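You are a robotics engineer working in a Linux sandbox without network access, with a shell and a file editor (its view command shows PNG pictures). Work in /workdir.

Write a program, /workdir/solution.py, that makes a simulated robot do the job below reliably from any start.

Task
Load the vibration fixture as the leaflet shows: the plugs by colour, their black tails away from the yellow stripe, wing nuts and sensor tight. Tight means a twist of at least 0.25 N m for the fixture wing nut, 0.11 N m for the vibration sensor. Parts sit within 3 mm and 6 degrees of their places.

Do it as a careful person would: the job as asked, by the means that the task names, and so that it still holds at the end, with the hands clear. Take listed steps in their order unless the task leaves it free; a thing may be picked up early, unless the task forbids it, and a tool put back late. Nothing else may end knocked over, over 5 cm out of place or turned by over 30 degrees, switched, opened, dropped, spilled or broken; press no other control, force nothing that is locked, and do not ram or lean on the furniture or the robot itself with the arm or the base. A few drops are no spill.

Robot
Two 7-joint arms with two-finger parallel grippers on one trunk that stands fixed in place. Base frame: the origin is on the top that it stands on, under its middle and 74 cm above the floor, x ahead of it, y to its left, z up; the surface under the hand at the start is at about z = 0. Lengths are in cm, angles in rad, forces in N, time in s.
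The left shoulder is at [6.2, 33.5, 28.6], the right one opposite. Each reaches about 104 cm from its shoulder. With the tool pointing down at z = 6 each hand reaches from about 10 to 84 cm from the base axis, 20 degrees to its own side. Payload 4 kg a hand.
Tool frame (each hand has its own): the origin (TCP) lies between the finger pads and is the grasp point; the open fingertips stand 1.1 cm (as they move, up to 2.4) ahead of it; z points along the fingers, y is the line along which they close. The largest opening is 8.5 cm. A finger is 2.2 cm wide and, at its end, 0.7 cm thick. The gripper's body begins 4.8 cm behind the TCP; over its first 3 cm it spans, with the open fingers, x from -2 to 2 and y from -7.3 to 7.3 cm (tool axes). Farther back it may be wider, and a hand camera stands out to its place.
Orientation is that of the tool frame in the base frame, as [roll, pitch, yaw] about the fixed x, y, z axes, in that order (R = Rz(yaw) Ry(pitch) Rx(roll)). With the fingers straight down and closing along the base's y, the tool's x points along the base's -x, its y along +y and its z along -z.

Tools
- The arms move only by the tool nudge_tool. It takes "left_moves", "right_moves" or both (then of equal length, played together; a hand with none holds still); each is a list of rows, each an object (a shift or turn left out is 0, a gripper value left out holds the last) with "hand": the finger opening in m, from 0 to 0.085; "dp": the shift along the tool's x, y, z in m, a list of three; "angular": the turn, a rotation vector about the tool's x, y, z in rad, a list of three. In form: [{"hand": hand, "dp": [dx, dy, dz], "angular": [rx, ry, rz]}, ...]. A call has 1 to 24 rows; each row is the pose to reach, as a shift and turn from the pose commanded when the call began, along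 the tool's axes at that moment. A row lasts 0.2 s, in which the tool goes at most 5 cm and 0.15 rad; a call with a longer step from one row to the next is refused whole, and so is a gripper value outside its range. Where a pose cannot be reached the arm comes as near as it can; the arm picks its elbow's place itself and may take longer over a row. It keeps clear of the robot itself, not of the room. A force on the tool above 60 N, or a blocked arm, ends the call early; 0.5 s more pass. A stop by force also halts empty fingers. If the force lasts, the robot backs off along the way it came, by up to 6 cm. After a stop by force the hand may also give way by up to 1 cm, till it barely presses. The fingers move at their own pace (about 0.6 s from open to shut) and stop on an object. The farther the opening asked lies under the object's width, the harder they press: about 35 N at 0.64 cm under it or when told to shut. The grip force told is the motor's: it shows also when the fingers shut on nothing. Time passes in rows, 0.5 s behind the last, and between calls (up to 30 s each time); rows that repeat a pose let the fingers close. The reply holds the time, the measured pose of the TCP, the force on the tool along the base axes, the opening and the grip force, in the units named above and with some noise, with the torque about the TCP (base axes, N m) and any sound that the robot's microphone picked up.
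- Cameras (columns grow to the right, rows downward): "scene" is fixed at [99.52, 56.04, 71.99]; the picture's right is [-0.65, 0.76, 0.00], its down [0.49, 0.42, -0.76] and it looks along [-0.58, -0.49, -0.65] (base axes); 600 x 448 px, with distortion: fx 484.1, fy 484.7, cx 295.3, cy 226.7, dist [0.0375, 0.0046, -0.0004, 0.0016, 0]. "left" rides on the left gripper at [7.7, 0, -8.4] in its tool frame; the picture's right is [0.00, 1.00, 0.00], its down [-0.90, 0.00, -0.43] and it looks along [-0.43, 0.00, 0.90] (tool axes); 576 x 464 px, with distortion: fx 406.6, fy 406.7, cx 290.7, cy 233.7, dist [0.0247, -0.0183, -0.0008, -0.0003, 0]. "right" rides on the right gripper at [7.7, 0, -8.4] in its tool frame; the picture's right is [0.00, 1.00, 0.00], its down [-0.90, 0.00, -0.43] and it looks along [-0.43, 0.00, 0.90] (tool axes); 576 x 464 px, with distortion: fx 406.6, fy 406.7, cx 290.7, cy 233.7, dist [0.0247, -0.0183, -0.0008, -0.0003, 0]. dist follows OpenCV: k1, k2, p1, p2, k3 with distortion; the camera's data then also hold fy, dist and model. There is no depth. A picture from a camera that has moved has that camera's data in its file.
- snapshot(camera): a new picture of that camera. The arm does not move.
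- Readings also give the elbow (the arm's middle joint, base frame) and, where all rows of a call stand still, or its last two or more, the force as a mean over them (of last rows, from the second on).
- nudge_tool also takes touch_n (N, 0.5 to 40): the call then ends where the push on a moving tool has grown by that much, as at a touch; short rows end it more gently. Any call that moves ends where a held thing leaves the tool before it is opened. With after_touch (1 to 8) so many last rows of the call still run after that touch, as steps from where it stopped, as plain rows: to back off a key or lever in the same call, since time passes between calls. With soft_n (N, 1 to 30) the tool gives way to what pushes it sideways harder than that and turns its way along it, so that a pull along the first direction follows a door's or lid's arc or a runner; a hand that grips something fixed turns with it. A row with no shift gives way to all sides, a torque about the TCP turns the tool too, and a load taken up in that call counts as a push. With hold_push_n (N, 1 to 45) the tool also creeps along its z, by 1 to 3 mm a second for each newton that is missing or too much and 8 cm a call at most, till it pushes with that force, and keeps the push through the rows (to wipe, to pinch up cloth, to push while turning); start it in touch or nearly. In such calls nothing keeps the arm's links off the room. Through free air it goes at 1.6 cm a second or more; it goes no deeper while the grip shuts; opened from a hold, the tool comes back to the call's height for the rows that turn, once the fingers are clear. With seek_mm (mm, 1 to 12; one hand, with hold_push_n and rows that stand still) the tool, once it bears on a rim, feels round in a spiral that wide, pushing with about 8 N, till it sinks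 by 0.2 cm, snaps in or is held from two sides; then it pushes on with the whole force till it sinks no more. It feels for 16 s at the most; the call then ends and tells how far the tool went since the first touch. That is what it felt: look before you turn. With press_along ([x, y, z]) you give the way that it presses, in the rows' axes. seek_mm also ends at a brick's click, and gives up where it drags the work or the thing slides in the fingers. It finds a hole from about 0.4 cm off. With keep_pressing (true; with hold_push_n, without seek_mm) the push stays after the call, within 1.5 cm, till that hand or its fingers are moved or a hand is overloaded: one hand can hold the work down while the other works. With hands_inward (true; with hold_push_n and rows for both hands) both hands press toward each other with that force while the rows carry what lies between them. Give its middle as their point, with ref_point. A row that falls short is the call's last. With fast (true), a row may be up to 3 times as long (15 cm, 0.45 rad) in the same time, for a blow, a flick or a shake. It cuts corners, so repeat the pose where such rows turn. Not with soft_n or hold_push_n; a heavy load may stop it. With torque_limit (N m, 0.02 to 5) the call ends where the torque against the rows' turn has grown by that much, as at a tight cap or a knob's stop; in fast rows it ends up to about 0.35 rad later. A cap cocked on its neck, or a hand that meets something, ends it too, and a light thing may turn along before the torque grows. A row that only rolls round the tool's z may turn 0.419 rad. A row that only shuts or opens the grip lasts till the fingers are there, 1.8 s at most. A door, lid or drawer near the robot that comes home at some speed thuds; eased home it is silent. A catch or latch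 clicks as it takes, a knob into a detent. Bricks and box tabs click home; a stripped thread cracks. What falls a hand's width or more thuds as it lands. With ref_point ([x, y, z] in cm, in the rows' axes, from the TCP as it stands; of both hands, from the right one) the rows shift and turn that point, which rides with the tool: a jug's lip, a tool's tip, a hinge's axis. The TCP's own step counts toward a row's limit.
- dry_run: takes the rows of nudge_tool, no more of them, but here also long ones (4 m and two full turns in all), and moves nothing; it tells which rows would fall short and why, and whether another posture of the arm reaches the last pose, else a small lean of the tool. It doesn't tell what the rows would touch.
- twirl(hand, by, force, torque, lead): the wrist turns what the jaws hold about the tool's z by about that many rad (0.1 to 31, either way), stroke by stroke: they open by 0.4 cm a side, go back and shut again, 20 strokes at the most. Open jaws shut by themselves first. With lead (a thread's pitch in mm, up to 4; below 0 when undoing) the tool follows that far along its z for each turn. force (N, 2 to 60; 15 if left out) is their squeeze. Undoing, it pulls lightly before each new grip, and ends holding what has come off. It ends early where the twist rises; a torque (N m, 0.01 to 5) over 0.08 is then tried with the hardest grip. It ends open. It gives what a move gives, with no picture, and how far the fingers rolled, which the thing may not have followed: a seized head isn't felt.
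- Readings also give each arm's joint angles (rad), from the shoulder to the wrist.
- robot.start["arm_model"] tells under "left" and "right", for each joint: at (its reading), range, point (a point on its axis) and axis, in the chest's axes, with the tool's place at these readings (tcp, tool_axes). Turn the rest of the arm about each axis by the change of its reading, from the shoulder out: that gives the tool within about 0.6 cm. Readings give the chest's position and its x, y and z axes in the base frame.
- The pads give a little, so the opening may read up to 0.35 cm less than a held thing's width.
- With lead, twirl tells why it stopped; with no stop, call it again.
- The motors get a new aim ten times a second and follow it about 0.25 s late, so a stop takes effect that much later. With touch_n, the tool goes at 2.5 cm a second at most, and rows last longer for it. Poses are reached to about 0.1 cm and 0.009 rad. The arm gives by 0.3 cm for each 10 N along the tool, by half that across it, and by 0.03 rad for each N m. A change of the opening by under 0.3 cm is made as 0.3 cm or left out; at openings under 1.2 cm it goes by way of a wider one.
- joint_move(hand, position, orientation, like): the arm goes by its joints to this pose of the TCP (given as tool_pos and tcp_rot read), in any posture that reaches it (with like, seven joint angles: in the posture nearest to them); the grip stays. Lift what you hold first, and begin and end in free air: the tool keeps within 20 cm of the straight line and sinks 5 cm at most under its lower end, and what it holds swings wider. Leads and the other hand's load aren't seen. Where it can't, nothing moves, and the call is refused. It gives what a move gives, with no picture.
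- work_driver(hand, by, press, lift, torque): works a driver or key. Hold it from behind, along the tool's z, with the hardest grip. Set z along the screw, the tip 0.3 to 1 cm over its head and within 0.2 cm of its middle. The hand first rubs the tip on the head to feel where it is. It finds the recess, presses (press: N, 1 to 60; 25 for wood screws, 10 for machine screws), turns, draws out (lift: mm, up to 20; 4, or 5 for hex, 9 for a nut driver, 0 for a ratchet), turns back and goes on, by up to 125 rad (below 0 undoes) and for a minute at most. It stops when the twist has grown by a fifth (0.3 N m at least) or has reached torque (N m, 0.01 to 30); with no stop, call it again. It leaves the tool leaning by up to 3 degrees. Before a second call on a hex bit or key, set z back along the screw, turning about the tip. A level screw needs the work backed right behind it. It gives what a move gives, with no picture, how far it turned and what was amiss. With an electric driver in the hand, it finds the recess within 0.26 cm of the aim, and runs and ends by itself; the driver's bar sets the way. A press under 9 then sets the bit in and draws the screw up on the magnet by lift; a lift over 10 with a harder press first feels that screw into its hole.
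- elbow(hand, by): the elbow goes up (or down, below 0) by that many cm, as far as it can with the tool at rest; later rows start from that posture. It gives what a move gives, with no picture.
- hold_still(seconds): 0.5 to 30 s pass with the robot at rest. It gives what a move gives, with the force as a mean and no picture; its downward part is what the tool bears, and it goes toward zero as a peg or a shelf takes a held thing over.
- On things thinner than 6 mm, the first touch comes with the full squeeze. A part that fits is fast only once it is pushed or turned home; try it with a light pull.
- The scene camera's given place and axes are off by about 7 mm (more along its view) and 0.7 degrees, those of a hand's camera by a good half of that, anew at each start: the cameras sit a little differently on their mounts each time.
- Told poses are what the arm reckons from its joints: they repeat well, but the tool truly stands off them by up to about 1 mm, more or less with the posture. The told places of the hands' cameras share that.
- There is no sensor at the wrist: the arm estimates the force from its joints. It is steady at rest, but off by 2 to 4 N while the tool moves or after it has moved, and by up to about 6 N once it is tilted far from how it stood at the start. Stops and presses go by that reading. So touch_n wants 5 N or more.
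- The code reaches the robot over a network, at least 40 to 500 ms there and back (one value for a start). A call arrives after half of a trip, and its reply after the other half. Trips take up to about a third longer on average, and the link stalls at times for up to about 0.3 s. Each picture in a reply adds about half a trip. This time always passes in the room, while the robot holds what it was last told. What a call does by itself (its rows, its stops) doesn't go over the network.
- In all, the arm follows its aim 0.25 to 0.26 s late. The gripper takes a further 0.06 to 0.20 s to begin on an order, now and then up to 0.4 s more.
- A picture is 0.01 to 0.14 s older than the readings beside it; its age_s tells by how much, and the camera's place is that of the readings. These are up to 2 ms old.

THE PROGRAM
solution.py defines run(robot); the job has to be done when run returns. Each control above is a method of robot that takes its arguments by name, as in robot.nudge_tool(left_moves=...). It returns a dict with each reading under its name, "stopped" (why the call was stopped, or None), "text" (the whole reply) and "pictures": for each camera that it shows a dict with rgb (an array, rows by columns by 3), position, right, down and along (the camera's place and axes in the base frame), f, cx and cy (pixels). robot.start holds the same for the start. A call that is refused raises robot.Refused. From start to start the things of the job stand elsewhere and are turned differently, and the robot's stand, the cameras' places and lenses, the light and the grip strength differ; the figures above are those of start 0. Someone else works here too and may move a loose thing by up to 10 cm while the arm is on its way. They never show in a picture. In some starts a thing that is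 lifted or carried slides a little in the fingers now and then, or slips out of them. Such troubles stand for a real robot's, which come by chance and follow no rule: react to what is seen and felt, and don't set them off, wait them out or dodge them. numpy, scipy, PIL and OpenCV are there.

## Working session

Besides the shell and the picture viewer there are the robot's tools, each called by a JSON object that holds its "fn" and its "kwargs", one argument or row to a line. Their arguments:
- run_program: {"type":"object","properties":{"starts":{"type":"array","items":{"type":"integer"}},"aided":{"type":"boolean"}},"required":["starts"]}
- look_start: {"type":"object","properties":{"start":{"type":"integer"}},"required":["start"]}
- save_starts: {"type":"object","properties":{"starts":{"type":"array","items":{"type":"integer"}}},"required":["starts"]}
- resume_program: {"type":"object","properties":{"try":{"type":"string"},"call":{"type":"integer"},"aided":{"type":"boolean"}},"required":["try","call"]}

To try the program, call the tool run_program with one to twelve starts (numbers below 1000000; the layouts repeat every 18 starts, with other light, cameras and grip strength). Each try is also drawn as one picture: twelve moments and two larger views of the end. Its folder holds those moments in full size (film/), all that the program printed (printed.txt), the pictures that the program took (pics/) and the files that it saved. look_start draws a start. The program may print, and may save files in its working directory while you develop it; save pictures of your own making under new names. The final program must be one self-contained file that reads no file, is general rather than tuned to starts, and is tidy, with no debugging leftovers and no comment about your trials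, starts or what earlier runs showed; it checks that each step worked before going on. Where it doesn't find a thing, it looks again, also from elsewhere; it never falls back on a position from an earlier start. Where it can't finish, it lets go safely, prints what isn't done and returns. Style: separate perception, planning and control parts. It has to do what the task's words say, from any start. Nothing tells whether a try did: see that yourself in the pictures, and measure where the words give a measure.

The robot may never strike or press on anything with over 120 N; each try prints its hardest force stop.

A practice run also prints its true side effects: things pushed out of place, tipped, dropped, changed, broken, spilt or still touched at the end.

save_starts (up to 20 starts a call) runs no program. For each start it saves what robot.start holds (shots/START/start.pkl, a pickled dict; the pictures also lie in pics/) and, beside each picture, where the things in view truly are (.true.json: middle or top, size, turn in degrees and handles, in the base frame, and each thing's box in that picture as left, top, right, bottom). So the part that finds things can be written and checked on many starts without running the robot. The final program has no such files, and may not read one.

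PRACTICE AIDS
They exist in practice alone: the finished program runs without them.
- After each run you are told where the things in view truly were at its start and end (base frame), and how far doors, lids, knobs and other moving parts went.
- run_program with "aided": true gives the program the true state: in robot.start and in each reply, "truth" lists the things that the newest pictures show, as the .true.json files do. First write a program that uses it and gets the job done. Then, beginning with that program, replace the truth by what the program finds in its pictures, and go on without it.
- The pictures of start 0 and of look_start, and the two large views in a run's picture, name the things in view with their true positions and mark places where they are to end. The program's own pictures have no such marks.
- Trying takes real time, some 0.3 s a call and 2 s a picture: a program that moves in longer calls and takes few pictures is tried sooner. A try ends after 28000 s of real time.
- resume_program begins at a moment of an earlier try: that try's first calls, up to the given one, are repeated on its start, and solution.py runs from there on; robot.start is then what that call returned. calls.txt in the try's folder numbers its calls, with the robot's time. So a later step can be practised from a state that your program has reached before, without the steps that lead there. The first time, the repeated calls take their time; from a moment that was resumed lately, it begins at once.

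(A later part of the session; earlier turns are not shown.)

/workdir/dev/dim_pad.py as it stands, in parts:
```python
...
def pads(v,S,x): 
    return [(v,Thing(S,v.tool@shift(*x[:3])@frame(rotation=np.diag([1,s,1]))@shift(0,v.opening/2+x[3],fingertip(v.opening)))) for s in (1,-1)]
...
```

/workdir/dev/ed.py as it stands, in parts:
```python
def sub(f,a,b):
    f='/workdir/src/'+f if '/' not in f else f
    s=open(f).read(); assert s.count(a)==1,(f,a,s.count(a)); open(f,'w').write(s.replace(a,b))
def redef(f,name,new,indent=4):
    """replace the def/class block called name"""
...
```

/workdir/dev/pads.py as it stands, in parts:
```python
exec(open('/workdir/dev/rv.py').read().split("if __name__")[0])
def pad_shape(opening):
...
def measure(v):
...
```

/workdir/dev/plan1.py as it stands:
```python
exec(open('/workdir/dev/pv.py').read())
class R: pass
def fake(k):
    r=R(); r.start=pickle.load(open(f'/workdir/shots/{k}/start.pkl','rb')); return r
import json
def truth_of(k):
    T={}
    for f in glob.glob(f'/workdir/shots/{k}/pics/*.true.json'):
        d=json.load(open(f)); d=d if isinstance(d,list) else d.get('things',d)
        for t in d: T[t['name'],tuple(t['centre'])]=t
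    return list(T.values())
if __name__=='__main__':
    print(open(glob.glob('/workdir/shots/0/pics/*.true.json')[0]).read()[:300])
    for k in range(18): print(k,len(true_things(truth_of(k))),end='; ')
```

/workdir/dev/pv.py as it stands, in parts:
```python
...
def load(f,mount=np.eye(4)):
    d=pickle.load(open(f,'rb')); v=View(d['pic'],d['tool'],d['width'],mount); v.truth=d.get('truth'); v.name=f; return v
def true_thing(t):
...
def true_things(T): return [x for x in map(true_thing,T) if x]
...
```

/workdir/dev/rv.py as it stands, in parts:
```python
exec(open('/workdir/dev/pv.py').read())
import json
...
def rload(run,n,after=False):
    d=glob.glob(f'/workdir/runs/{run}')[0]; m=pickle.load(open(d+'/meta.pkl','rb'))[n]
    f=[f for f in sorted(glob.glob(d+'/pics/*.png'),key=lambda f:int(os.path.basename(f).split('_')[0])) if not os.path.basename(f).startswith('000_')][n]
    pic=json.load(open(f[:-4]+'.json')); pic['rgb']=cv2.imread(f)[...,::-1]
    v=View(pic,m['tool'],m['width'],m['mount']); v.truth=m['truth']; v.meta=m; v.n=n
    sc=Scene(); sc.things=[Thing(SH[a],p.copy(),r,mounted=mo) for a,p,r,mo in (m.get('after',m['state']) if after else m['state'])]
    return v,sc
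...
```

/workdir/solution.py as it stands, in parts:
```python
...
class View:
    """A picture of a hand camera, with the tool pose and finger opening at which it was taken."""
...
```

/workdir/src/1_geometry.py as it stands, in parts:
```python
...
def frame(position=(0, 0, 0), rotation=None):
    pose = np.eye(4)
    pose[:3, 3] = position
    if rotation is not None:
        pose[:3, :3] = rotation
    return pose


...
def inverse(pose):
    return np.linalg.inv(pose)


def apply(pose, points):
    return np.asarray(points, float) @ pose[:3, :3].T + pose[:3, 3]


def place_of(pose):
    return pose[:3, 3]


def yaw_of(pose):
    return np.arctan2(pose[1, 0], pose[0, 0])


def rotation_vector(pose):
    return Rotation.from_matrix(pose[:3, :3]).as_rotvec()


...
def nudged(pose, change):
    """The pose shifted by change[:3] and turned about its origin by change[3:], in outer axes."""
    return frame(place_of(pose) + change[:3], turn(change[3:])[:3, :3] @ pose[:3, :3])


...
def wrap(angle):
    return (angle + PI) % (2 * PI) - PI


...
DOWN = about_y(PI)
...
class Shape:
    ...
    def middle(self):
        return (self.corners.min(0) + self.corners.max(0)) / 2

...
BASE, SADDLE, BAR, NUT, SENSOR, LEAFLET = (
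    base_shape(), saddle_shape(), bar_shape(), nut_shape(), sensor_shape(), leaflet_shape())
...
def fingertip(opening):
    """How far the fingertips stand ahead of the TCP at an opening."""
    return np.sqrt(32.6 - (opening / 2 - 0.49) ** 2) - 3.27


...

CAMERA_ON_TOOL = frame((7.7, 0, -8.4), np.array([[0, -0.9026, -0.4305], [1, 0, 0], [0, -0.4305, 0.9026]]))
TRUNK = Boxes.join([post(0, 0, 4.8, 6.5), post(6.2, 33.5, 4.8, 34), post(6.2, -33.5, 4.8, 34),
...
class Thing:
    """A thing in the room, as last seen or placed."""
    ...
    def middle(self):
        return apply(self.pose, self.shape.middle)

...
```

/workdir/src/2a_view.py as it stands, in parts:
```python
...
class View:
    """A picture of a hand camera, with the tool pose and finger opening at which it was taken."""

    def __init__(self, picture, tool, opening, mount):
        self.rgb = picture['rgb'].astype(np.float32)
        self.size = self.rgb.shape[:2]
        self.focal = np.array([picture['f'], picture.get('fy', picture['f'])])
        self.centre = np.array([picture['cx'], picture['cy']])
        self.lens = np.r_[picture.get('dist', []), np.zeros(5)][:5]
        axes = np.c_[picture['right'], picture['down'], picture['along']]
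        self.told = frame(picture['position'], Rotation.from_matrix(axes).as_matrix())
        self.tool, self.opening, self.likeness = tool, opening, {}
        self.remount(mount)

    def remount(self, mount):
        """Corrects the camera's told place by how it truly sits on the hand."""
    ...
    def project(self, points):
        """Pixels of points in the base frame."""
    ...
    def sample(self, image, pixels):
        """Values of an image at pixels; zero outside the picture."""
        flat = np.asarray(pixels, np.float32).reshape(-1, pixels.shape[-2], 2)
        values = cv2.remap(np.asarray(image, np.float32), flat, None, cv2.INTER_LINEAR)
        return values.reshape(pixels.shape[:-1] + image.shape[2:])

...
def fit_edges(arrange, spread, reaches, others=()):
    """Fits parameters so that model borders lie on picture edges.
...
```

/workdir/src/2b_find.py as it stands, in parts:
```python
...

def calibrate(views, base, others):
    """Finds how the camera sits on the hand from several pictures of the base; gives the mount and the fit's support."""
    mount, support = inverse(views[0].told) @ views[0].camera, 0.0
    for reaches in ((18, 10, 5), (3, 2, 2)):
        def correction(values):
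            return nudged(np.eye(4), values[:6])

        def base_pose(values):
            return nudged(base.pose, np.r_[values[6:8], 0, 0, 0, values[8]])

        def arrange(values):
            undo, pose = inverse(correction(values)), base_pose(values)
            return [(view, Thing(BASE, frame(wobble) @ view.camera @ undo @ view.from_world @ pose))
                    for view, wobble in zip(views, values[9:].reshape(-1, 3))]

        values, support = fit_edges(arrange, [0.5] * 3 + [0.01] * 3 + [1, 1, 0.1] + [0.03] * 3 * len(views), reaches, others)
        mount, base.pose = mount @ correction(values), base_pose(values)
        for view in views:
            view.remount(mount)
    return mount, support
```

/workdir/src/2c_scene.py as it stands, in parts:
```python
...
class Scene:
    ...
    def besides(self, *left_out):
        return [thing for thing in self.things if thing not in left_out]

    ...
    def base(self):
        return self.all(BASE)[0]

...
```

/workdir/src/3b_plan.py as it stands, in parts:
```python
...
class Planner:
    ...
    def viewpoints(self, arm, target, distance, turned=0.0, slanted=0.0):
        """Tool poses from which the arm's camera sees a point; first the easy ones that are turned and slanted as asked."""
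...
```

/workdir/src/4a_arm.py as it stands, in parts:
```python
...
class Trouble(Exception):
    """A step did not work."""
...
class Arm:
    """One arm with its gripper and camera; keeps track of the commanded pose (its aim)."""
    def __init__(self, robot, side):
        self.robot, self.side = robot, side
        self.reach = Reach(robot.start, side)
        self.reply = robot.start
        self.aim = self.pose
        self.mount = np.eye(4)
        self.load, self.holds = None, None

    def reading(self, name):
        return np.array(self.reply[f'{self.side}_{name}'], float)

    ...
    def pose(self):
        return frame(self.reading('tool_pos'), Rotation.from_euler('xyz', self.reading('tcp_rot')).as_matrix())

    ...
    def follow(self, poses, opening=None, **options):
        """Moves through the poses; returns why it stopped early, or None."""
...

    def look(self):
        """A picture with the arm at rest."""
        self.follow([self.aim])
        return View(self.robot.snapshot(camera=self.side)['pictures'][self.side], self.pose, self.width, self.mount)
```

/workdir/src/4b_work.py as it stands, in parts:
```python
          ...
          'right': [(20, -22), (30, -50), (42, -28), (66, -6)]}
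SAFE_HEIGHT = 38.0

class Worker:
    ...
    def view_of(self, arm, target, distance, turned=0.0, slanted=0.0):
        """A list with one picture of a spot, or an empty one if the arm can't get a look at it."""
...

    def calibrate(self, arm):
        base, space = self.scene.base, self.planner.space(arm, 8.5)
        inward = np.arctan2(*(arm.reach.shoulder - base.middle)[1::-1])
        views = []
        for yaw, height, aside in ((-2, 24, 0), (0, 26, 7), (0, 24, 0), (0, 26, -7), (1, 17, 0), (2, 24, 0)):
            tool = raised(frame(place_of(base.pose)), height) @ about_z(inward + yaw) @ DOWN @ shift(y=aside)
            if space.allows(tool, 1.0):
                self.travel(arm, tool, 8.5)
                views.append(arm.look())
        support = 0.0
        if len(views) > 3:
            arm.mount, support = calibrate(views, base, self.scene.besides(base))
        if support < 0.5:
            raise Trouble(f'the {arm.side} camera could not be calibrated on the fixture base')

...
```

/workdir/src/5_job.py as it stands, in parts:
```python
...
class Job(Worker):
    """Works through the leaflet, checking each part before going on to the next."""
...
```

```bash
cd /workdir && awk '/v57/{c=1} /v72/{c=0} c' runs/027_start7/log.txt | sed -E 's/ q \[[^]]*\]//; s/ e \[.*//; s/ z \[.*//' | cut -c1-200 | grep -v "nudge . 1  \[" | head -n 70; awk '/v76/{c=1} /v77/{c=0} c' runs/027_start7/log.txt | sed -E 's/ q \[[^]]*\]//; s/ e \[.*//; s/ z \[.*//' | cut -c1-200 | head -n 12
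```

```text
  recognise [v57,v58] <wing nut rolled left [65.0, -5.22, 0.84] yaw 30.1 t0 s0.74/0.64> -> True  d[-0.19, -0.0, -0.11] r[0.0, 0.1, 19.5] sup0.64 TRUE [65.1, -5.3, 0.8] yaw 120.0 tilt 90
=> inspect True
next_transfer [right wing nut] -> [right wing nut,<T left <wing nut rolled left [65.0, -5.22, 0.84] yaw 30.1 t0 s0.74/0.64> grip [0.0, 0.0, -0.11] to [65.0, -0.5, 0.4] upright st0.0 c5.8>]  cpu1.3
pick <T left <wing nut rolled left [65.0, -5.22, 0.84] yaw 30.1 t0 s0.74/0.64> grip [0.0, 0.0, -0.11] to [65.0, -0.5, 0.4] upright st0.0 c5.8>
  . 724.8 nudge l 2 h4.6  [65.63, -4.33, 5.73] w 4.6 F [-1.6, 0.3, 0.0] Mz 0.15 
  . 727.5 nudge l 9 {'touch_n': 6.0} [65.68, -4.5, 2.46] w 4.6 F [-0.6, 1.1, 1.4] Mz 0.17 row 9 (left hand): TOUCH
  . 730.0 nudge l 2 h3.3  [65.75, -4.49, 2.56] w 3.33 F [-0.8, 1.8, 3.0] Mz 0.04 
  . 731.2 nudge l 2 h4.6  [65.73, -4.53, 2.48] w 4.6 F [0.3, 0.1, 0.1] Mz 0.12 
  . 732.4 nudge l 2  [65.19, -3.69, 10.38] w 4.6 F [-0.3, 0.3, -0.4] Mz 0.13 
=> pick False
search left <wing nut rolled left [65.0, -5.22, 0.84] yaw 30.1 t0 s0.74/0.64> [[36.89, 1.44, 9.82]]
  . 735.4 nudge l 11 h8.5  [62.11, -3.39, 21.09] w 8.51 F [-0.4, 1.0, 0.5] Mz -0.06 
  . 741.7 nudge l 22 h8.5  [61.01, 3.07, 23.6] w 8.51 F [-0.4, 0.7, -1.3] Mz 0.1 
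  . 747.4 nudge l 19 h8.5  [58.53, -0.92, 23.72] w 8.51 F [0.2, -0.4, 0.3] Mz 0.03 
  . 751.9 nudge l 19 h8.5  [55.89, -4.83, 23.48] w 8.51 F [-0.4, 0.5, 0.1] Mz 0.02 
  relocate [v59,v60,v61] <wing nut rolled left [65.03, -5.22, 0.84] yaw 30.2 t0 s0.79/0.74> [65.0, -5.22, 0.84] [[36.89, 1.44, 9.82]] -> True  d[-0.01, 0.0, 0.02] r[0.0, 0.1, 0.0] sup0.74 TRUE [65.1, 
next_transfer [right wing nut] -> [right wing nut,<T right <wing nut rolled left [65.03, -5.22, 0.84] yaw 30.2 t0 s0.79/0.74> grip [0.0, 0.0, 0.11] to [64.1, -1.5, 0.8] level st0.0 c7.3>]  cpu1.3
. 762.0 nudge l 15 h8.5  [42.44, 26.15, 33.2] w 8.51 F [-0.7, -0.3, -0.7] Mz -0.09 
. 765.5 nudge l 14 h8.5  [30.09, 55.0, 42.01] w 8.51 F [-0.9, 0.4, 0.3] Mz -0.02 
. 771.0 nudge r 20 h4.6  [66.36, -5.61, 10.4] w 4.64 F [0.1, 1.6, -0.6] Mz -0.09 
inspect right <wing nut rolled left [65.03, -5.22, 0.84] yaw 30.2 t0 s0.79/0.74>
  . 773.4 nudge r 2  [68.29, -9.02, 10.02] w 4.64 F [-0.4, 1.3, -0.2] Mz 0.02 
  recognise [v62,v63] <wing nut rolled left [65.22, -5.31, 0.84] yaw 31.2 t0 s0.75/0.65> -> True  d[-0.18, 0.07, 0.12] r[0.3, 0.9, 0.0] sup0.65 TRUE [65.1, -5.3, 0.8] yaw 120.0 tilt 90
=> inspect True
next_transfer [right wing nut] -> [right wing nut,<T right <wing nut rolled left [65.22, -5.31, 0.84] yaw 31.2 t0 s0.75/0.65> grip [0.0, 0.0, 0.11] to [64.1, -1.5, 0.8] level st0.0 c6.7>]  cpu1.3
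pick <T right <wing nut rolled left [65.22, -5.31, 0.84] yaw 31.2 t0 s0.75/0.65> grip [0.0, 0.0, 0.11] to [64.1, -1.5, 0.8] level st0.0 c6.7>
  . 778.3 nudge r 2 h4.6  [66.33, -5.31, 5.76] w 4.64 F [0.5, 0.9, -1.4] Mz -0.22 
  . 780.9 nudge r 9 {'touch_n': 6.0} [66.24, -4.97, 2.47] w 4.64 F [-0.5, 1.2, 1.1] Mz -0.12 row 9 (right hand): TOUCH
  . 783.2 nudge r 2 h3.3  [66.23, -4.99, 2.53] w 3.88 F [-0.3, -0.2, 1.1] Mz -0.14 
  . 784.7 nudge r 3  [66.18, -5.03, 5.4] w 3.88 F [-0.1, 1.1, -1.6] Mz -0.13 
=> pick True
put_down <T right <wing nut rolled left [65.26, -5.38, 3.77] yaw 31.2 t13 s0.75/0.65> grip [0.0, 0.0, 0.11] to [64.1, -1.5, 0.8] level st0.0 c6.7>
  . 785.8 nudge r 2  [65.85, -0.52, 6.01] w 3.88 F [-1.1, 1.0, -0.3] Mz 0.02 
  . 788.5 nudge r 9 {'touch_n': 5.0} [65.92, -0.4, 2.36] w 3.19 F [-0.4, -0.1, 0.2] Mz -0.06 row 9 (right hand): the held thing left the tool
  !! Slipped the wing nut slipped out of the fingers
. 789.9 nudge r 2 h5.2  [65.92, -0.39, 2.35] w 5.17 F [-0.1, 0.3, -0.9] Mz -0.05 
search right <wing nut rolled left [65.07, -0.93, 0.67] yaw 30.0 t19 s0.75/0.65> [[36.89, 1.44, 9.82]]
  . 792.4 nudge r 5 h8.5  [62.1, -2.44, 20.97] w 8.51 F [-1.4, 2.4, 0.3] Mz -0.38 
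  . 799.5 nudge r 22 h8.5  [55.97, -0.61, 23.62] w 8.51 F [0.1, 1.4, -0.7] Mz -0.13 
  . 805.1 nudge r 19 h8.5  [58.18, -4.7, 23.64] w 8.51 F [-0.7, 2.1, -1.0] Mz -0.18 
  . 809.6 nudge r 19 h8.5  [60.41, -8.75, 23.64] w 8.51 F [-0.9, 2.3, -0.8] Mz -0.15 
  relocate [v64,v65,v66] <wing nut rolled left [64.8, -0.51, 0.84] yaw 31.1 t0 s0.78/0.76> [65.07, -0.93, 0.67] [[36.89, 1.44, 9.82]] -> True  d[0.47, 0.17, -0.03] r[0.2, 1.2, 19.4] sup0.76 TRUE [64.8
next_transfer [right wing nut] -> [right wing nut,<T right <wing nut rolled left [64.8, -0.51, 0.84] yaw 31.1 t0 s0.78/0.76> grip [0.0, 0.0, 0.11] to [68.6, 7.2, 0.4] upright st0.0 c3.5>]  cpu0.4
. 819.5 nudge r 20 h4.6  [66.21, -0.91, 10.57] w 4.64 F [0.2, 1.9, -0.2] Mz -0.05 
inspect right <wing nut rolled left [64.8, -0.51, 0.84] yaw 31.1 t0 s0.78/0.76>
  . 821.8 nudge r 2  [68.25, -4.36, 10.07] w 4.64 F [0.4, 1.0, -1.5] Mz 0.05 
  recognise [v67,v68] <wing nut rolled left [64.79, -0.57, 0.84] yaw 31.3 t0 s0.74/0.69> -> True  d[-0.05, 0.02, -0.04] r[0.0, 0.1, 0.0] sup0.69 TRUE [64.8, -0.6, 0.8] yaw 121.0 tilt 90
=> inspect True
next_transfer [right wing nut] -> [right wing nut,<T right <wing nut rolled left [64.79, -0.57, 0.84] yaw 31.3 t0 s0.74/0.69> grip [0.0, 0.0, 0.11] to [68.6, 7.2, 0.4] upright st0.0 c2.9>]  cpu0.4
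pick <T right <wing nut rolled left [64.79, -0.57, 0.84] yaw 31.3 t0 s0.74/0.69> grip [0.0, 0.0, 0.11] to [68.6, 7.2, 0.4] upright st0.0 c2.9>
  . 825.1 nudge r 2 h4.6  [65.93, -0.53, 5.74] w 4.64 F [1.3, 1.1, -0.9] Mz -0.15 
  . 827.7 nudge r 9 {'touch_n': 6.0} [65.68, -0.27, 2.48] w 4.64 F [-1.2, 2.1, 0.1] Mz -0.17 row 9 (right hand): TOUCH
  . 829.9 nudge r 2 h3.3  [65.73, -0.28, 2.54] w 3.84 F [0.1, 1.4, 1.7] Mz -0.2 
  . 831.0 nudge r 2  [65.76, -0.3, 5.55] w 3.84 F [1.7, 1.5, -1.5] Mz 0.1 
=> pick True
put_down <T right <wing nut rolled left [64.83, -0.64, 3.78] yaw 31.3 t13 s0.74/0.69> grip [0.0, 0.0, 0.11] to [68.6, 7.2, 0.4] upright st0.0 c2.9>
  . 835.2 nudge r 18  [68.15, 7.7, 6.61] w 3.84 F [-2.3, 2.0, 2.1] Mz -0.14 
  . 837.3 elbow r 0 {'by': 3.839059316677208} [68.1, 7.51, 6.44] w 3.84 F [-2.3, 1.0, 1.4] Mz -0.19 
  . 839.9 nudge r 9 {'touch_n': 5.0} [67.99, 7.4, 2.06] w 3.12 F [-3.0, 1.6, 2.7] Mz -0.13 row 9 (right hand): the held thing left the tool
  !! Slipped the wing nut slipped out of the fingers
. 841.4 nudge r 2 h5.2  [67.98, 7.4, 2.06] w 5.24 F [-3.6, 1.4, 2.1] Mz -0.14 
search right <wing nut rolled left [68.89, 6.85, 0.4] yaw -30.1 t65 s0.74/0.69> [[36.89, 1.44, 9.82]]
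  . 845.2 nudge r 15 h8.5  [66.13, 5.09, 21.21] w 8.51 F [-0.7, 2.2, -0.8] Mz -0.32 
  . 847.8 nudge r 3 h8.5  [66.45, 4.57, 21.02] w 8.51 F [0.2, 3.4, -0.3] Mz -0.24 
  . 850.8 nudge r 5 h8.5  [65.8, 5.69, 21.12] w 8.51 F [-1.2, 1.5, 0.9] Mz -0.35 
  relocate [v69,v70,v71] <wing nut upright [68.13, 7.21, 1.01] yaw 122.3 t0 s0.83/0.94> [68.89, 6.85, 0.4] [[36.89, 1.44, 9.82]] -> True  d[-0.07, 0.56, 0.27] r[-24.3, 14.7, 61.0] sup0.94 TRUE [68.1, 
next_transfer [right wing nut] -> [right wing nut,<T left <wing nut upright [68.13, 7.21, 1.01] yaw 122.3 t0 s0.83/0.94> grip [0.0, 3.14, 0.0, 0.0, 1.69] to [36.9, 1.4, 9.8] seat st3.1 c2.4>]  cpu0.3
. 860.6 nudge r 19 h8.5  [29.91, -55.02, 42.13] w 8.51 F [0.0, 1.1, -2.3] Mz 0.09 
. 865.6 nudge l 18 h3.3  [68.14, 7.3, 10.57] w 3.36 F [-1.4, 0.3, 1.1] Mz -0.03 
inspect left <wing nut upright [68.13, 7.21, 1.01] yaw 122.3 t0 s0.83/0.94>
  recognise [v76] <sensor level [29.81, -4.66, 0.92] yaw 141.7 t0 s0.93/0.95> -> True  d[-0.13, 0.0, 0.04] r[-0.0, 0.2, -0.0] sup0.95 TRUE [29.8, -4.7, 0.9] yaw 142.0 tilt 92
=> inspect True
next_transfer [vibration sensor] -> [vibration sensor,<T left <sensor level [29.81, -4.66, 0.92] yaw 141.7 t0 s0.93/0.95> grip [0.59, 3.14, 0.0, 0.0, 1.74] to [25.8, -6.4, 1.0] level st0.0 c5.7>]  cpu
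pick <T left <sensor level [29.81, -4.66, 0.92] yaw 141.7 t0 s0.93/0.95> grip [0.59, 3.14, 0.0, 0.0, 1.74] to [25.8, -6.4, 1.0] level st0.0 c5.7>
  . 1027.7 nudge l 2 h3.3  [29.33, -4.28, 5.8] w 3.36 F [-0.6, 0.1, 0.6] Mz 0.04 
  . 1029.8 nudge l 7 {'touch_n': 6.0} [29.33, -4.27, 2.62] w 3.36 F [-0.3, -0.5, 0.7] Mz 0.24 
  . 1031.2 nudge l 2 h0.0  [29.34, -4.28, 2.61] w 0.0 F [-0.3, -0.3, 0.5] Mz 0.24 
  . 1032.7 nudge l 2 h3.3  [29.34, -4.28, 2.61] w 3.29 F [-0.4, -0.5, 0.4] Mz 0.25 
  . 1034.0 nudge l 2  [29.37, -4.31, 10.63] w 3.29 F [-0.3, -0.1, 0.6] Mz -0.12 
=> pick False
search left <sensor level [29.81, -4.66, 0.92] yaw 141.7 t0 s0.93/0.95> [[45.55, 2.14, 9.82]]
  . 1036.1 nudge l 7 h8.5  [26.52, -3.97, 21.19] w 8.51 F [-1.9, 0.4, -0.9] Mz 0.01 
```

```bash
cd /workdir && cat dev/ed.py && cp -r src src_v3 && python - <<'E'
exec(open('dev/ed.py').read())
sub('4a_arm.py','''        return View(self.robot.snapshot(camera=self.side)['pictures'][self.side], self.pose, self.width, self.mount)''',
'''        self.reply = self.robot.snapshot(camera=self.side)
        return View(self.reply['pictures'][self.side], self.pose, self.width, self.mount)''')
E
grep -n "snapshot" -r dev/*.py | head -5; grep -l "snapshot" runs/0*/solution.py | head -3; grep -n -B2 -A6 "snapshot" runs/012*/solution.py | head -40
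```

```text
def sub(f,a,b):
    f='/workdir/src/'+f if '/' not in f else f
    s=open(f).read(); assert s.count(a)==1,(f,a,s.count(a)); open(f,'w').write(s.replace(a,b))
def redef(f,name,new,indent=4):
    """replace the def/class block called name"""
    import re
    f='/workdir/src/'+f; L=open(f).read().split('\n'); pad=' '*indent
    i=[k for k,l in enumerate(L) if re.match(pad+r'(def|class) '+name+r'\b',l)]; assert len(i)==1,(name,i); i=i[0]
    j=i+1
    while j<len(L) and (not L[j].strip() or L[j].startswith(pad+' ')): j+=1
    while not L[j-1].strip(): j-=1
    L[i:j]=new.strip('\n').split('\n') if new.strip() else []; open(f,'w').write('\n'.join(L))
dev/explib.py:45:        r = s.r.snapshot(camera=cam); s.last = {**s.last, **r}
dev/gather.py:10:        r = robot.snapshot(camera=a.side); pickle.dump(dict(pic=r['pictures'][a.side], tool=a.pose, width=a.width, truth=r.get('truth'), side=a.side), open(f'{a.side}_{name}.pkl', 'wb'))
runs/003_start0/solution.py
runs/004_start0/solution.py
runs/005_start0/solution.py
43-        return r
44-    def snap(s, cam, name):
45:        r = s.r.snapshot(camera=cam); s.last = {**s.last, **r}
46-        pickle.dump(r, open(f'{name}.pkl', 'wb'))
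47-        cv2.imwrite(f'{name}.png', r['pictures'][cam]['rgb'][..., ::-1])
48-        return r
49-    def look(s, h, target, R, dist, name):
50-        p = np.array(target, float) - R @ (CAM + CAMDIR*dist)
51-        s.move(h, p, R, quiet=True)
```

```bash
cd /workdir && python - <<'E'
import pickle,glob
f=glob.glob('runs/00[345]_start0/*.pkl')[0]; print(f, list(pickle.load(open(f,'rb')).keys()))
E
cat > /tmp/h.py <<'E'
__name__='x'
exec(open('/workdir/dev/plan1.py').read())
for k in range(18):
    r=fake(k); j=Job(r); sc=j.scene; sc.things=true_things(truth_of(k)); base=sc.base
    line=f'{k} {np.round(base.middle[:2])}'
    for arm in j.arms:
        inward = np.arctan2(*(arm.reach.shoulder - base.middle)[1::-1]); line+=f' | {arm.side[0]}'
        for turned,dist,sl in ((-2,30,.35),(-1,24,.2),(0,36,0),(0,30,.5),(1,24,.35),(2,30,.35)):
            V=j.planner.viewpoints(arm,np.r_[base.middle[:2],0],dist,turned,sl)
            t=V[0]; line+=f' [{wrap(yaw_of(t@DOWN)-inward):+.1f} z{t[2,3]:.0f} p{np.arccos(min(1,-t[2,2])):.2f}]'
    print(line)
E
python /tmp/h.py
```

```text
runs/003_start0/saddle.pkl ['stopped', 'text', 'taken', 'truth', 'pictures']
0 [45. 13.] | l [-2.0 z22 p0.09] [-1.0 z15 p0.24] [+0.0 z25 p0.45] [+0.0 z22 p0.05] [+1.0 z16 p0.10] [+2.0 z22 p0.09] | r [-2.0 z22 p0.09] [-1.0 z15 p0.25] [+0.0 z25 p0.45] [+0.0 z22 p0.09] [+1.0 z16 p0.09] [+2.0 z22 p0.09]
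1 [50. 19.] | l [-2.0 z22 p0.09] [-1.0 z15 p0.24] [+0.0 z25 p0.45] [+0.0 z22 p0.05] [+1.0 z16 p0.10] [+2.0 z22 p0.09] | r [-2.0 z22 p0.06] [-1.0 z15 p0.24] [+0.0 z25 p0.45] [+0.0 z21 p0.25] [+1.0 z15 p0.24] [+2.0 z22 p0.05]
2 [53.  8.] | l [-2.0 z22 p0.09] [-1.0 z15 p0.24] [+0.0 z25 p0.45] [+0.0 z22 p0.06] [+1.0 z16 p0.09] [+2.0 z22 p0.09] | r [-2.0 z22 p0.09] [-1.0 z15 p0.24] [+0.0 z25 p0.45] [+0.0 z22 p0.09] [+1.0 z16 p0.09] [+2.0 z22 p0.09]
3 [52.  7.] | l [-2.0 z22 p0.09] [-1.0 z15 p0.24] [+0.0 z25 p0.45] [+0.0 z22 p0.05] [+1.0 z16 p0.10] [+2.0 z22 p0.10] | r [-2.0 z22 p0.09] [-1.0 z15 p0.25] [+0.0 z25 p0.45] [+0.0 z22 p0.09] [+1.0 z16 p0.09] [+2.0 z22 p0.09]
4 [48.  5.] | l [-2.0 z22 p0.09] [-1.0 z15 p0.25] [+0.0 z25 p0.45] [+0.0 z22 p0.05] [+1.0 z16 p0.09] [+2.0 z22 p0.09] | r [-2.0 z22 p0.09] [-1.0 z15 p0.25] [+0.0 z25 p0.45] [+0.0 z22 p0.10] [+1.0 z16 p0.09] [+2.0 z22 p0.09]
5 [52. 20.] | l [-2.0 z22 p0.09] [-1.0 z15 p0.24] [+0.0 z25 p0.45] [+0.0 z22 p0.05] [+1.0 z16 p0.10] [+2.0 z22 p0.09] | r [-1.2 z19 p0.45] [-1.0 z15 p0.24] [+0.0 z25 p0.45] [+0.0 z21 p0.24] [+1.0 z15 p0.24] [+1.2 z19 p0.45]
6 [45. 17.] | l [-2.0 z22 p0.09] [-1.0 z15 p0.25] [+0.0 z25 p0.45] [+0.0 z22 p0.05] [+1.0 z16 p0.10] [+2.0 z22 p0.10] | r [-2.0 z22 p0.09] [-1.0 z15 p0.24] [+0.0 z25 p0.45] [+0.0 z21 p0.24] [+1.0 z16 p0.09] [+2.0 z22 p0.09]
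7 [46.  2.] | l [-2.0 z22 p0.09] [-1.0 z15 p0.24] [+0.0 z25 p0.45] [+0.0 z22 p0.05] [+1.0 z16 p0.09] [+2.0 z22 p0.09] | r [-2.0 z22 p0.09] [-1.0 z15 p0.25] [+0.0 z25 p0.45] [+0.0 z22 p0.05] [+1.0 z16 p0.09] [+2.0 z22 p0.09]
8 [48. 16.] | l [-2.0 z22 p0.09] [-1.0 z15 p0.24] [+0.0 z25 p0.45] [+0.0 z22 p0.05] [+1.0 z16 p0.10] [+2.0 z22 p0.09] | r [-2.0 z22 p0.09] [-1.0 z15 p0.24] [+0.0 z25 p0.45] [+0.0 z21 p0.24] [+1.0 z16 p0.09] [+2.0 z22 p0.09]
9 [48.  5.] | l [-2.0 z22 p0.09] [-1.0 z15 p0.25] [+0.0 z25 p0.45] [+0.0 z22 p0.05] [+1.0 z16 p0.10] [+2.0 z22 p0.10] | r [-2.0 z22 p0.09] [-1.0 z15 p0.25] [+0.0 z25 p0.45] [+0.0 z22 p0.09] [+1.0 z16 p0.09] [+2.0 z22 p0.09]
10 [50. 14.] | l [-2.0 z22 p0.09] [-1.0 z15 p0.24] [+0.0 z25 p0.45] [+0.0 z22 p0.05] [+1.0 z16 p0.10] [+2.0 z22 p0.09] | r [-2.0 z22 p0.09] [-1.0 z15 p0.24] [+0.0 z25 p0.45] [+0.0 z21 p0.25] [+1.0 z16 p0.09] [+2.0 z22 p0.09]
11 [ 22. -15.] | l [-2.0 z22 p0.09] [-1.0 z15 p0.24] [+0.0 z25 p0.45] [+0.0 z22 p0.06] [+1.0 z16 p0.09] [+2.0 z22 p0.10] | r [-2.0 z22 p0.09] [-1.0 z17 p0.05] [+0.0 z27 p0.24] [+0.0 z22 p0.05] [+1.0 z17 p0.05] [+2.0 z22 p0.09]
12 [48. 12.] | l [-2.0 z22 p0.09] [-1.0 z15 p0.24] [+0.0 z25 p0.45] [+0.0 z22 p0.06] [+1.0 z16 p0.09] [+2.0 z22 p0.09] | r [-2.0 z22 p0.10] [-1.0 z15 p0.24] [+0.0 z25 p0.45] [+0.0 z22 p0.09] [+1.0 z16 p0.10] [+2.0 z22 p0.09]
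13 [50. 18.] | l [-2.0 z22 p0.09] [-1.0 z15 p0.25] [+0.0 z25 p0.45] [+0.0 z22 p0.05] [+1.0 z16 p0.10] [+2.0 z22 p0.09] | r [-2.0 z22 p0.05] [-1.0 z15 p0.24] [+0.0 z25 p0.45] [+0.0 z21 p0.25] [+1.0 z15 p0.24] [+2.0 z22 p0.05]
14 [20. -3.] | l [-2.0 z22 p0.09] [-1.0 z15 p0.24] [-0.8 z25 p0.45] [+0.0 z22 p0.05] [+1.0 z16 p0.09] [+2.0 z22 p0.09] | r [-2.0 z22 p0.10] [-1.0 z15 p0.24] [+0.8 z25 p0.45] [+0.0 z22 p0.06] [+1.0 z16 p0.09] [+2.0 z22 p0.09]
15 [21.  4.] | l [-2.0 z22 p0.09] [-1.0 z15 p0.24] [+0.8 z25 p0.45] [+0.0 z22 p0.05] [+1.0 z16 p0.10] [+2.0 z22 p0.10] | r [-2.0 z22 p0.09] [-1.0 z15 p0.24] [+0.0 z25 p0.45] [+0.0 z22 p0.05] [+1.0 z16 p0.10] [+2.0 z22 p0.09]
16 [38. 16.] | l [-2.0 z22 p0.09] [-1.0 z15 p0.25] [+0.8 z25 p0.45] [+0.0 z22 p0.05] [+1.0 z16 p0.09] [+2.0 z22 p0.09] | r [-2.0 z22 p0.10] [-1.0 z15 p0.24] [+0.0 z25 p0.45] [+0.0 z22 p0.09] [+1.0 z16 p0.09] [+2.0 z22 p0.09]
17 [50. 10.] | l [-2.0 z22 p0.09] [-1.0 z15 p0.24] [+0.0 z25 p0.45] [+0.0 z22 p0.05] [+1.0 z16 p0.10] [+2.0 z22 p0.09] | r [-2.0 z22 p0.10] [-1.0 z15 p0.24] [+0.0 z25 p0.45] [+0.0 z22 p0.09] [+1.0 z16 p0.10] [+2.0 z22 p0.09]
```

```bash
cd /workdir && cat > /tmp/h.py <<'E'
__name__='x'
exec(open('/workdir/dev/plan1.py').read())
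for k in (0,1,2,3,7,11,14,25,29,31,47,68):
    r=fake(k); line=''
    for side in ('left','right'):
        a=Arm(r,side); p=r.start['pictures'][side]
        told=frame(p['position'],Rotation.from_matrix(np.c_[p['right'],p['down'],p['along']]).as_matrix())
        d=inverse(a.pose@CAMERA_ON_TOOL)@told
        line+=f'{place_of(inverse(a.pose)@told)} {rotation_vector(d)*1000} '
    print(k,line)
print(r.start['left_tcp_rot'], r.start['left_tool_pos'], p['position'], p['along'])
E
python /tmp/h.py
```

```text
0 [ 7.7    0.007 -8.37 ] [-0.18  -0.319 -0.808] [ 7.66   0.091 -8.46 ] [ 0.    -0.801 -1.026] 
1 [ 7.7    0.041 -8.4  ] [-0.223 -0.836 -0.081] [ 7.583 -0.021 -8.475] [ 0.883 -1.379  0.474] 
2 [ 7.643  0.053 -8.415] [ 2.894 -0.758 -0.48 ] [ 7.61  -0.022 -8.48 ] [ 2.73  -0.828  1.048] 
3 [ 7.72   0.012 -8.41 ] [-0.314  1.421  0.21 ] [ 7.66   0.052 -8.43 ] [-0.58   1.637 -0.391] 
7 [ 7.71   0.036 -8.41 ] [1.745 0.288 0.944] [ 7.633  0.037 -8.475] [ 2.132 -0.546  0.783] 
11 [ 7.665  0.048 -8.413] [-0.802 -0.794  0.264] [ 7.633 -0.02  -8.475] [ 0.568 -1.286  0.378] 
14 [ 7.657  0.011 -8.395] [ 0.195 -2.321  0.27 ] [ 7.69  -0.017 -8.46 ] [ 1.211 -2.509 -0.005] 
25 [ 7.643 -0.043 -8.425] [1.643 0.036 1.523] [ 7.713 -0.071 -8.446] [ 1.777 -0.064 -0.119] 
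29 [ 7.693  0.034 -8.425] [ 1.419 -0.466  0.072] [ 7.67   0.068 -8.43 ] [ 0.76  -0.573  0.898] 
31 [ 7.71   0.046 -8.43 ] [ 0.    -0.761 -0.251] [ 7.626  0.047 -8.431] [ 0.11  -0.917 -1.537] 
47 [ 7.74  0.01 -8.41] [ 1.698 -0.865 -0.098] [ 7.73  0.08 -8.44] [ 0.894  0.515 -0.168] 
68 [ 7.663  0.008 -8.425] [-1.22  -0.23  -0.447] [ 7.646 -0.074 -8.457] [-1.346  0.536 -0.057] 
[-3.142, 0.002, -3.141] [36.9, 7.69, 37.79] [ 29.36 -27.43  41.23] [ 0.429  0.003 -0.903]
```

```bash
cd /workdir && cat > /tmp/g.py <<'E'
__name__='x'
exec(open('/workdir/dev/pads.py').read())
from scipy.optimize import least_squares
def told_of(run):
    d=f'/workdir/runs/{run}'; F=[f for f in sorted(glob.glob(d+'/pics/*.json'),key=lambda f:int(os.path.basename(f).split('_')[0])) if not os.path.basename(f).startswith('000_') and 'true' not in f]
    out=[]
    for f in F:
        p=json.load(open(f)); out.append(frame(p['position'],Rotation.from_matrix(np.c_[p['right'],p['down'],p['along']]).as_matrix()))
    return out
for run in ('026_start3','027_start2','027_start13','027_start7','027_start15'):
    meta=pickle.load(open(f'/workdir/runs/{run}/meta.pkl','rb')); T=told_of(run)
    for side in ('left','right'):
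        ns=[i for i,m in enumerate(meta) if m['side']==side]
        def res(x):
            W=nudged(np.eye(4),x[:6]); C=CAMERA_ON_TOOL@nudged(np.eye(4),x[6:]); r=[]
            for i in ns:
                d=inverse(W@meta[i]['tool']@C)@T[i]; r+=list(place_of(d))+list(rotation_vector(d)*10)
            return np.array(r)
        s=least_squares(res,np.zeros(12)); r=s.fun.reshape(-1,6); r0=res(np.zeros(12)).reshape(-1,6)
        print(run,side,len(ns),'W',s.x[:3],s.x[3:6]*1000,'C',s.x[6:9],np.round(s.x[9:]*1000,1),'res',r.std(0),'was',r0.std(0)[:3])
E
python /tmp/g.py; python - <<'E'
import pickle
for k in (0,2,3,14):
    s=pickle.load(open(f'/workdir/shots/{k}/start.pkl','rb')); print(s['chest position'], s['chest axes'])
E
```

```text
026_start3 left 59 W [-0.027  0.016 -0.041] [ 0.121 -0.052 -0.074] C [-0.013  0.039 -0.04 ] [-0.1 -0.9 -0.1] res [0.016 0.017 0.014 0.008 0.006 0.006] was [0.018 0.021 0.014]
026_start3 right 10 W [0.018 0.09  0.024] [ 0.484  0.339 -0.465] C [-0.     0.029 -0.035] [ 0.7 -0.  -0.1] res [0.016 0.012 0.012 0.008 0.009 0.004] was [0.038 0.027 0.025]
027_start2 left 49 W [ 0.027  0.017 -0.04 ] [-0.098  0.409  0.352] C [ 0.008  0.043 -0.044] [-0.4  0.   0.4] res [0.018 0.021 0.017 0.01  0.011 0.007] was [0.033 0.04  0.023]
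027_start2 right 28 W [ 0.052 -0.08   0.001] [-0.033  0.386  0.486] C [ 0.002  0.037 -0.059] [-0.1 -0.7  0.1] res [0.015 0.024 0.014 0.013 0.009 0.006] was [0.061 0.052 0.022]
027_start13 left 87 W [-0.016 -0.022 -0.062] [-0.014 -0.445 -0.207] C [-0.002  0.036 -0.038] [ 0.3 -0.1 -0.1] res [0.016 0.014 0.014 0.007 0.006 0.006] was [0.031 0.033 0.018]
027_start13 right 21 W [-0.046  0.044  0.008] [ 0.051 -0.231  0.077] C [-0.     0.036 -0.032] [0.7 0.1 0.3] res [0.015 0.014 0.013 0.006 0.007 0.006] was [0.04  0.047 0.024]
027_start7 left 42 W [-0.007  0.035 -0.09 ] [ 0.029 -0.324 -0.293] C [-0.003  0.046 -0.085] [-0.3 -0.3 -0.3] res [0.02  0.015 0.032 0.009 0.01  0.007] was [0.027 0.03  0.033]
027_start7 right 43 W [0.053 0.032 0.007] [ 0.34   0.353 -0.106] C [-0.003  0.039 -0.052] [ 0.1 -0.4  0.2] res [0.016 0.018 0.016 0.009 0.007 0.005] was [0.048 0.039 0.019]
027_start15 left 33 W [ 0.016  0.023 -0.032] [-0.368 -0.129 -0.197] C [ 0.001  0.037 -0.03 ] [ 0.5 -0.1  0.4] res [0.017 0.015 0.015 0.008 0.007 0.006] was [0.023 0.026 0.017]
027_start15 right 38 W [ 0.068 -0.031 -0.011] [-0.152 -0.259  0.135] C [-0.     0.034 -0.042] [-0.3  0.1  1. ] res [0.016 0.017 0.017 0.007 0.009 0.006] was [0.034 0.046 0.023]
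[-0.01, 0.0, 28.58] [[1.0, 0.0004, 0.0], [-0.0004, 1.0, 0.0], [0.0, 0.0, 1.0]]
[-0.0, -0.0, 28.56] [[1.0, 0.0, 0.0], [0.0, 1.0, 0.0], [0.0, 0.0, 1.0]]
[-0.0, -0.01, 28.59] [[1.0, 0.0004, 0.0], [-0.0004, 1.0, 0.0], [0.0, 0.0, 1.0]]
[0.01, 0.02, 28.57] [[1.0, -0.0004, 0.0], [0.0004, 1.0, 0.0], [0.0, 0.0, 1.0]]
```

```bash
cd /workdir && python - <<'E'
exec(open('dev/ed.py').read())
sub('1_geometry.py','frame((7.7, 0, -8.4), np','frame((7.68, 0, -8.43), np')
sub('2a_view.py','''    """A picture of a hand camera, with the tool pose and finger opening at which it was taken."""

    def __init__(self, picture, tool, opening, mount):''','''    """A picture of a hand camera, with the tool pose and finger opening at which it was taken."""

    def __init__(self, picture, opening, mount):''')
sub('2a_view.py','self.tool, self.opening, self.likeness = tool, opening, {}','self.tool, self.opening, self.likeness = self.told @ inverse(CAMERA_ON_TOOL), opening, {}')
redef('4a_arm.py','look','''
    def look(self):
        """A picture with the arm at rest; the arm's position readings are kept in step with its camera's."""
        self.follow([self.aim])
        view = View(self.robot.snapshot(camera=self.side)['pictures'][self.side], self.width, self.mount)
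        drift = 0.4 * (place_of(view.tool) - place_of(self.pose))
        self.bias, self.aim = self.bias + drift, frame(drift) @ self.aim
        return view
''')
sub('4a_arm.py','''        self.reply = robot.start
''','''        self.reply, self.bias = robot.start, np.zeros(3)
''')
sub('4a_arm.py','''        return frame(self.reading('tool_pos'), Rotation.from_euler('xyz', self.reading('tcp_rot')).as_matrix())''',
'''        rotation = Rotation.from_euler('xyz', self.reading('tcp_rot')).as_matrix()
        return frame(self.reading('tool_pos') + self.bias, rotation)''')
redef('2b_find.py','calibrate','''
def finger_offset(views):
    """How far along the closing axis the fingers appear beside their place, going by the pads' inner edges."""
    shifts, edges = np.arange(-0.5, 0.5, 0.01), []
    for side in (-1, 1):
        brightness = 0
        for view in views:
            corner = np.array([-1.1, side * view.opening / 2, fingertip(view.opening)])
            edge = corner + np.array([(way, 0, 0) for way in np.arange(0.2, 1.9, 0.1)]
                                     + [(0, 0, -way) for way in np.arange(0.5, 2.5, 0.1)])
            lines = view.project(apply(view.tool, edge[:, None] + shifts[:, None] * (0, 1, 0)))
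            brightness = brightness + view.sample(view.rgb[..., 1], lines).mean(0)
        edges.append(shifts[np.argmax(np.convolve(-side * np.gradient(brightness), np.hanning(11), 'same'))])
    return np.mean(edges)


def calibrate(views, base, others):
    """Finds how the camera sits on the hand from pictures of the base and the fingers; gives that and the support."""
    mount, support = inverse(views[0].told) @ views[0].camera, 0.0

    def corrected(change):
        return inverse(CAMERA_ON_TOOL) @ nudged(np.eye(4), change) @ CAMERA_ON_TOOL @ mount

    def base_pose(values):
        return nudged(base.pose, np.r_[values[6:8], 0, 0, 0, values[8]])

    def arrange(values):
        truly, pose = corrected(values[:6]), base_pose(values)
        return [(view, Thing(BASE, frame(wobble) @ view.camera @ inverse(view.told @ truly) @ pose))
                for view, wobble in zip(views, values[9:].reshape(-1, 3))]

    for aside, reaches in ((0.5, (18, 10, 5)), (0.01, (5, 3, 2, 2))):
        if aside < 0.1:
            mount = corrected(np.array([0, -finger_offset(views), 0, 0, 0, 0]))
        spread = [0.5, aside, 0.5] + [0.01] * 3 + [1, 1, 0.1] + [0.04] * 3 * len(views)
        values, support = fit_edges(arrange, spread, reaches, others)
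        mount, base.pose = corrected(values[:6]), base_pose(values)
        for view in views:
            view.remount(mount)
    return mount, support
''',0)
redef('4b_work.py','calibrate','''
    def calibrate(self, arm):
        base = self.scene.base
        views = [view for way in CALIBRATION_VIEWS for view in self.view_of(arm, base.middle, *way)]
        support = 0.0
        if len(views) > 3:
            arm.mount, support = calibrate(views, base, self.scene.besides(base))
        if support < 0.5:
            raise Trouble(f'the {arm.side} camera could not be calibrated on the fixture base')
''')
sub('4b_work.py','SAFE_HEIGHT = 38.0','''CALIBRATION_VIEWS = ((30, -2, 0.35), (25, -1, 0.35), (36, 0, 0.0), (30, 0, 0.5), (25, 1, 0.35), (30, 2, 0.35))
SAFE_HEIGHT = 38.0''')
sub('/workdir/dev/rv.py',"View(pic,m['tool'],m['width'],m['mount'])","View(pic,m['width'],m['mount'])")
sub('/workdir/dev/pv.py',"View(d['pic'],d['tool'],d['width'],mount)","View(d['pic'],d['width'],mount)")
E
cat > dev/cal.py <<'E'
__name__='x'
exec(open('/workdir/dev/pads.py').read())
for run in sys.argv[1:]:
    meta=pickle.load(open(f'/workdir/runs/{run}/meta.pkl','rb'))
    for side in ('right','left'):
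        ns=[i for i,m in enumerate(meta) if m['side']==side and m['state'] and np.allclose(m['mount'],np.eye(4))]
        later=[i for i,m in enumerate(meta) if m['side']==side and not np.allclose(m['mount'],np.eye(4))]
        if not later: continue
        L=[rload(run,i) for i in ns]; V=[l[0] for l in L]; sc=L[0][1]
        mount,sup=calibrate(V,sc.base,sc.besides(sc.base)); old=meta[later[0]]['mount']
        d=CAMERA_ON_TOOL@mount@inverse(old)@inverse(CAMERA_ON_TOOL)
        R=[]
        for i in [i for i in later if 2.8<meta[i]['width']<3.1 or 3.25<meta[i]['width']<3.45][:6]:
            v,_=rload(run,i); v.remount(mount); R.append(measure(v))
        R=np.array(R).reshape(-1,6); r=np.nanmedian(R,0)
        print(run,side,len(V),f'sup {sup:.2f} change',np.round(place_of(d),2),np.round(rotation_vector(d)*1000,1),f'left over {finger_offset(V):+.3f} | narrow y {(r[0]-r[1])/2:+.3f} sd {np.nanstd((R[:,0]-R[:,1])/2):.3f} tip {r[4]:+.2f}',flush=True)
E
(python dev/cal.py 025_start0 025_start3 025_start8 026_start4 026_start11 > /tmp/p1.txt 2>&1 & python dev/cal.py 026_start14 027_start2 027_start7 027_start13 027_start15 > /tmp/p2.txt 2>&1; wait); cat /tmp/p1.txt /tmp/p2.txt
```

```text
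025_start0 right 6 sup 0.86 change [ 0.   -0.09  0.01] [-2.9 -0.4 -0.4] left over +0.010 | narrow y +0.004 sd 0.002 tip -0.46
025_start0 left 6 sup 0.82 change [-0.   -0.04 -0.01] [-1.4  0.   0.4] left over +0.005 | narrow y +0.007 sd 0.003 tip -0.35
025_start3 right 6 sup 0.90 change [-0.01 -0.05  0.01] [-2.1  0.3  0.3] left over +0.000 | narrow y -0.006 sd 0.001 tip -0.37
025_start3 left 6 sup 0.85 change [-0.    0.06  0.  ] [2.2 0.2 0.8] left over +0.000 | narrow y -0.006 sd 0.001 tip -0.46
025_start8 right 6 sup 0.84 change [0. 0. 0.] [ 0.  -0.   0.1] left over -0.005 | narrow y +0.012 sd 0.001 tip -0.34
025_start8 left 6 sup 0.88 change [-0.    0.02  0.  ] [ 0.5 -0.1  0.6] left over +0.000 | narrow y +0.003 sd 0.006 tip -0.40
026_start4 right 6 sup 0.89 change [-0.01 -0.05 -0.01] [-1.7  0.2  0.2] left over +0.000 | narrow y -0.008 sd 0.002 tip -0.47
026_start4 left 6 sup 0.90 change [ 0.    0.05 -0.  ] [1.7 0.1 0.6] left over +0.000 | narrow y -0.001 sd 0.001 tip -0.46
026_start11 right 6 sup 0.91 change [-0.    0.02 -0.  ] [1.1 0.3 0.6] left over +0.000 | narrow y -0.001 sd 0.001 tip -0.46
026_start11 left 6 sup 0.88 change [-0.01 -0.03 -0.  ] [-1.1  0.4  0.3] left over -0.005 | narrow y -0.005 sd 0.002 tip -0.46
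026_start14 right 6 sup 0.87 change [ 0.01  0.09 -0.03] [3.4 0.5 0.6] left over -0.005 | narrow y -0.005 sd 0.002 tip -0.39
026_start14 left 6 sup 0.89 change [ 0.02 -0.06 -0.  ] [-2.5 -0.9 -2.2] left over +0.000 | narrow y -0.009 sd 0.001 tip +nan
027_start2 right 6 sup 0.57 change [ 0.03  0.08 -0.01] [ 3.3 -0.6  1.9] left over +0.015 | narrow y +0.015 sd 0.001 tip -0.36
027_start2 left 6 sup 0.87 change [-0.01  0.01 -0.01] [0.2 0.3 0.5] left over +0.000 | narrow y -0.001 sd 0.002 tip -0.36
027_start7 right 6 sup 0.86 change [-0.01 -0.03  0.01] [-1.1  0.3  0.1] left over +0.005 | narrow y -0.005 sd 0.001 tip -0.35
027_start7 left 6 sup 0.87 change [-0.    0.06 -0.01] [ 2.2  0.3 -0.1] left over +0.000 | narrow y -0.010 sd 0.001 tip -0.45
027_start13 right 4 sup 0.86 change [-0.  0. -0.] [ 0.1 -0.   1.4] left over +0.010 | narrow y -0.005 sd 0.002 tip +nan
027_start13 left 6 sup 0.77 change [ 0.01 -0.11 -0.01] [-4.1 -0.7 -0.8] left over +0.000 | narrow y -0.001 sd 0.001 tip -0.30
027_start15 right 6 sup 0.90 change [-0.01  0.02 -0.01] [0.4 0.4 0.3] left over -0.005 | narrow y -0.001 sd 0.000 tip -0.46
027_start15 left 6 sup 0.84 change [ 0.   -0.06  0.03] [-2.2 -0.7 -0.9] left over +0.000 | narrow y -0.006 sd 0.001 tip -0.46
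```

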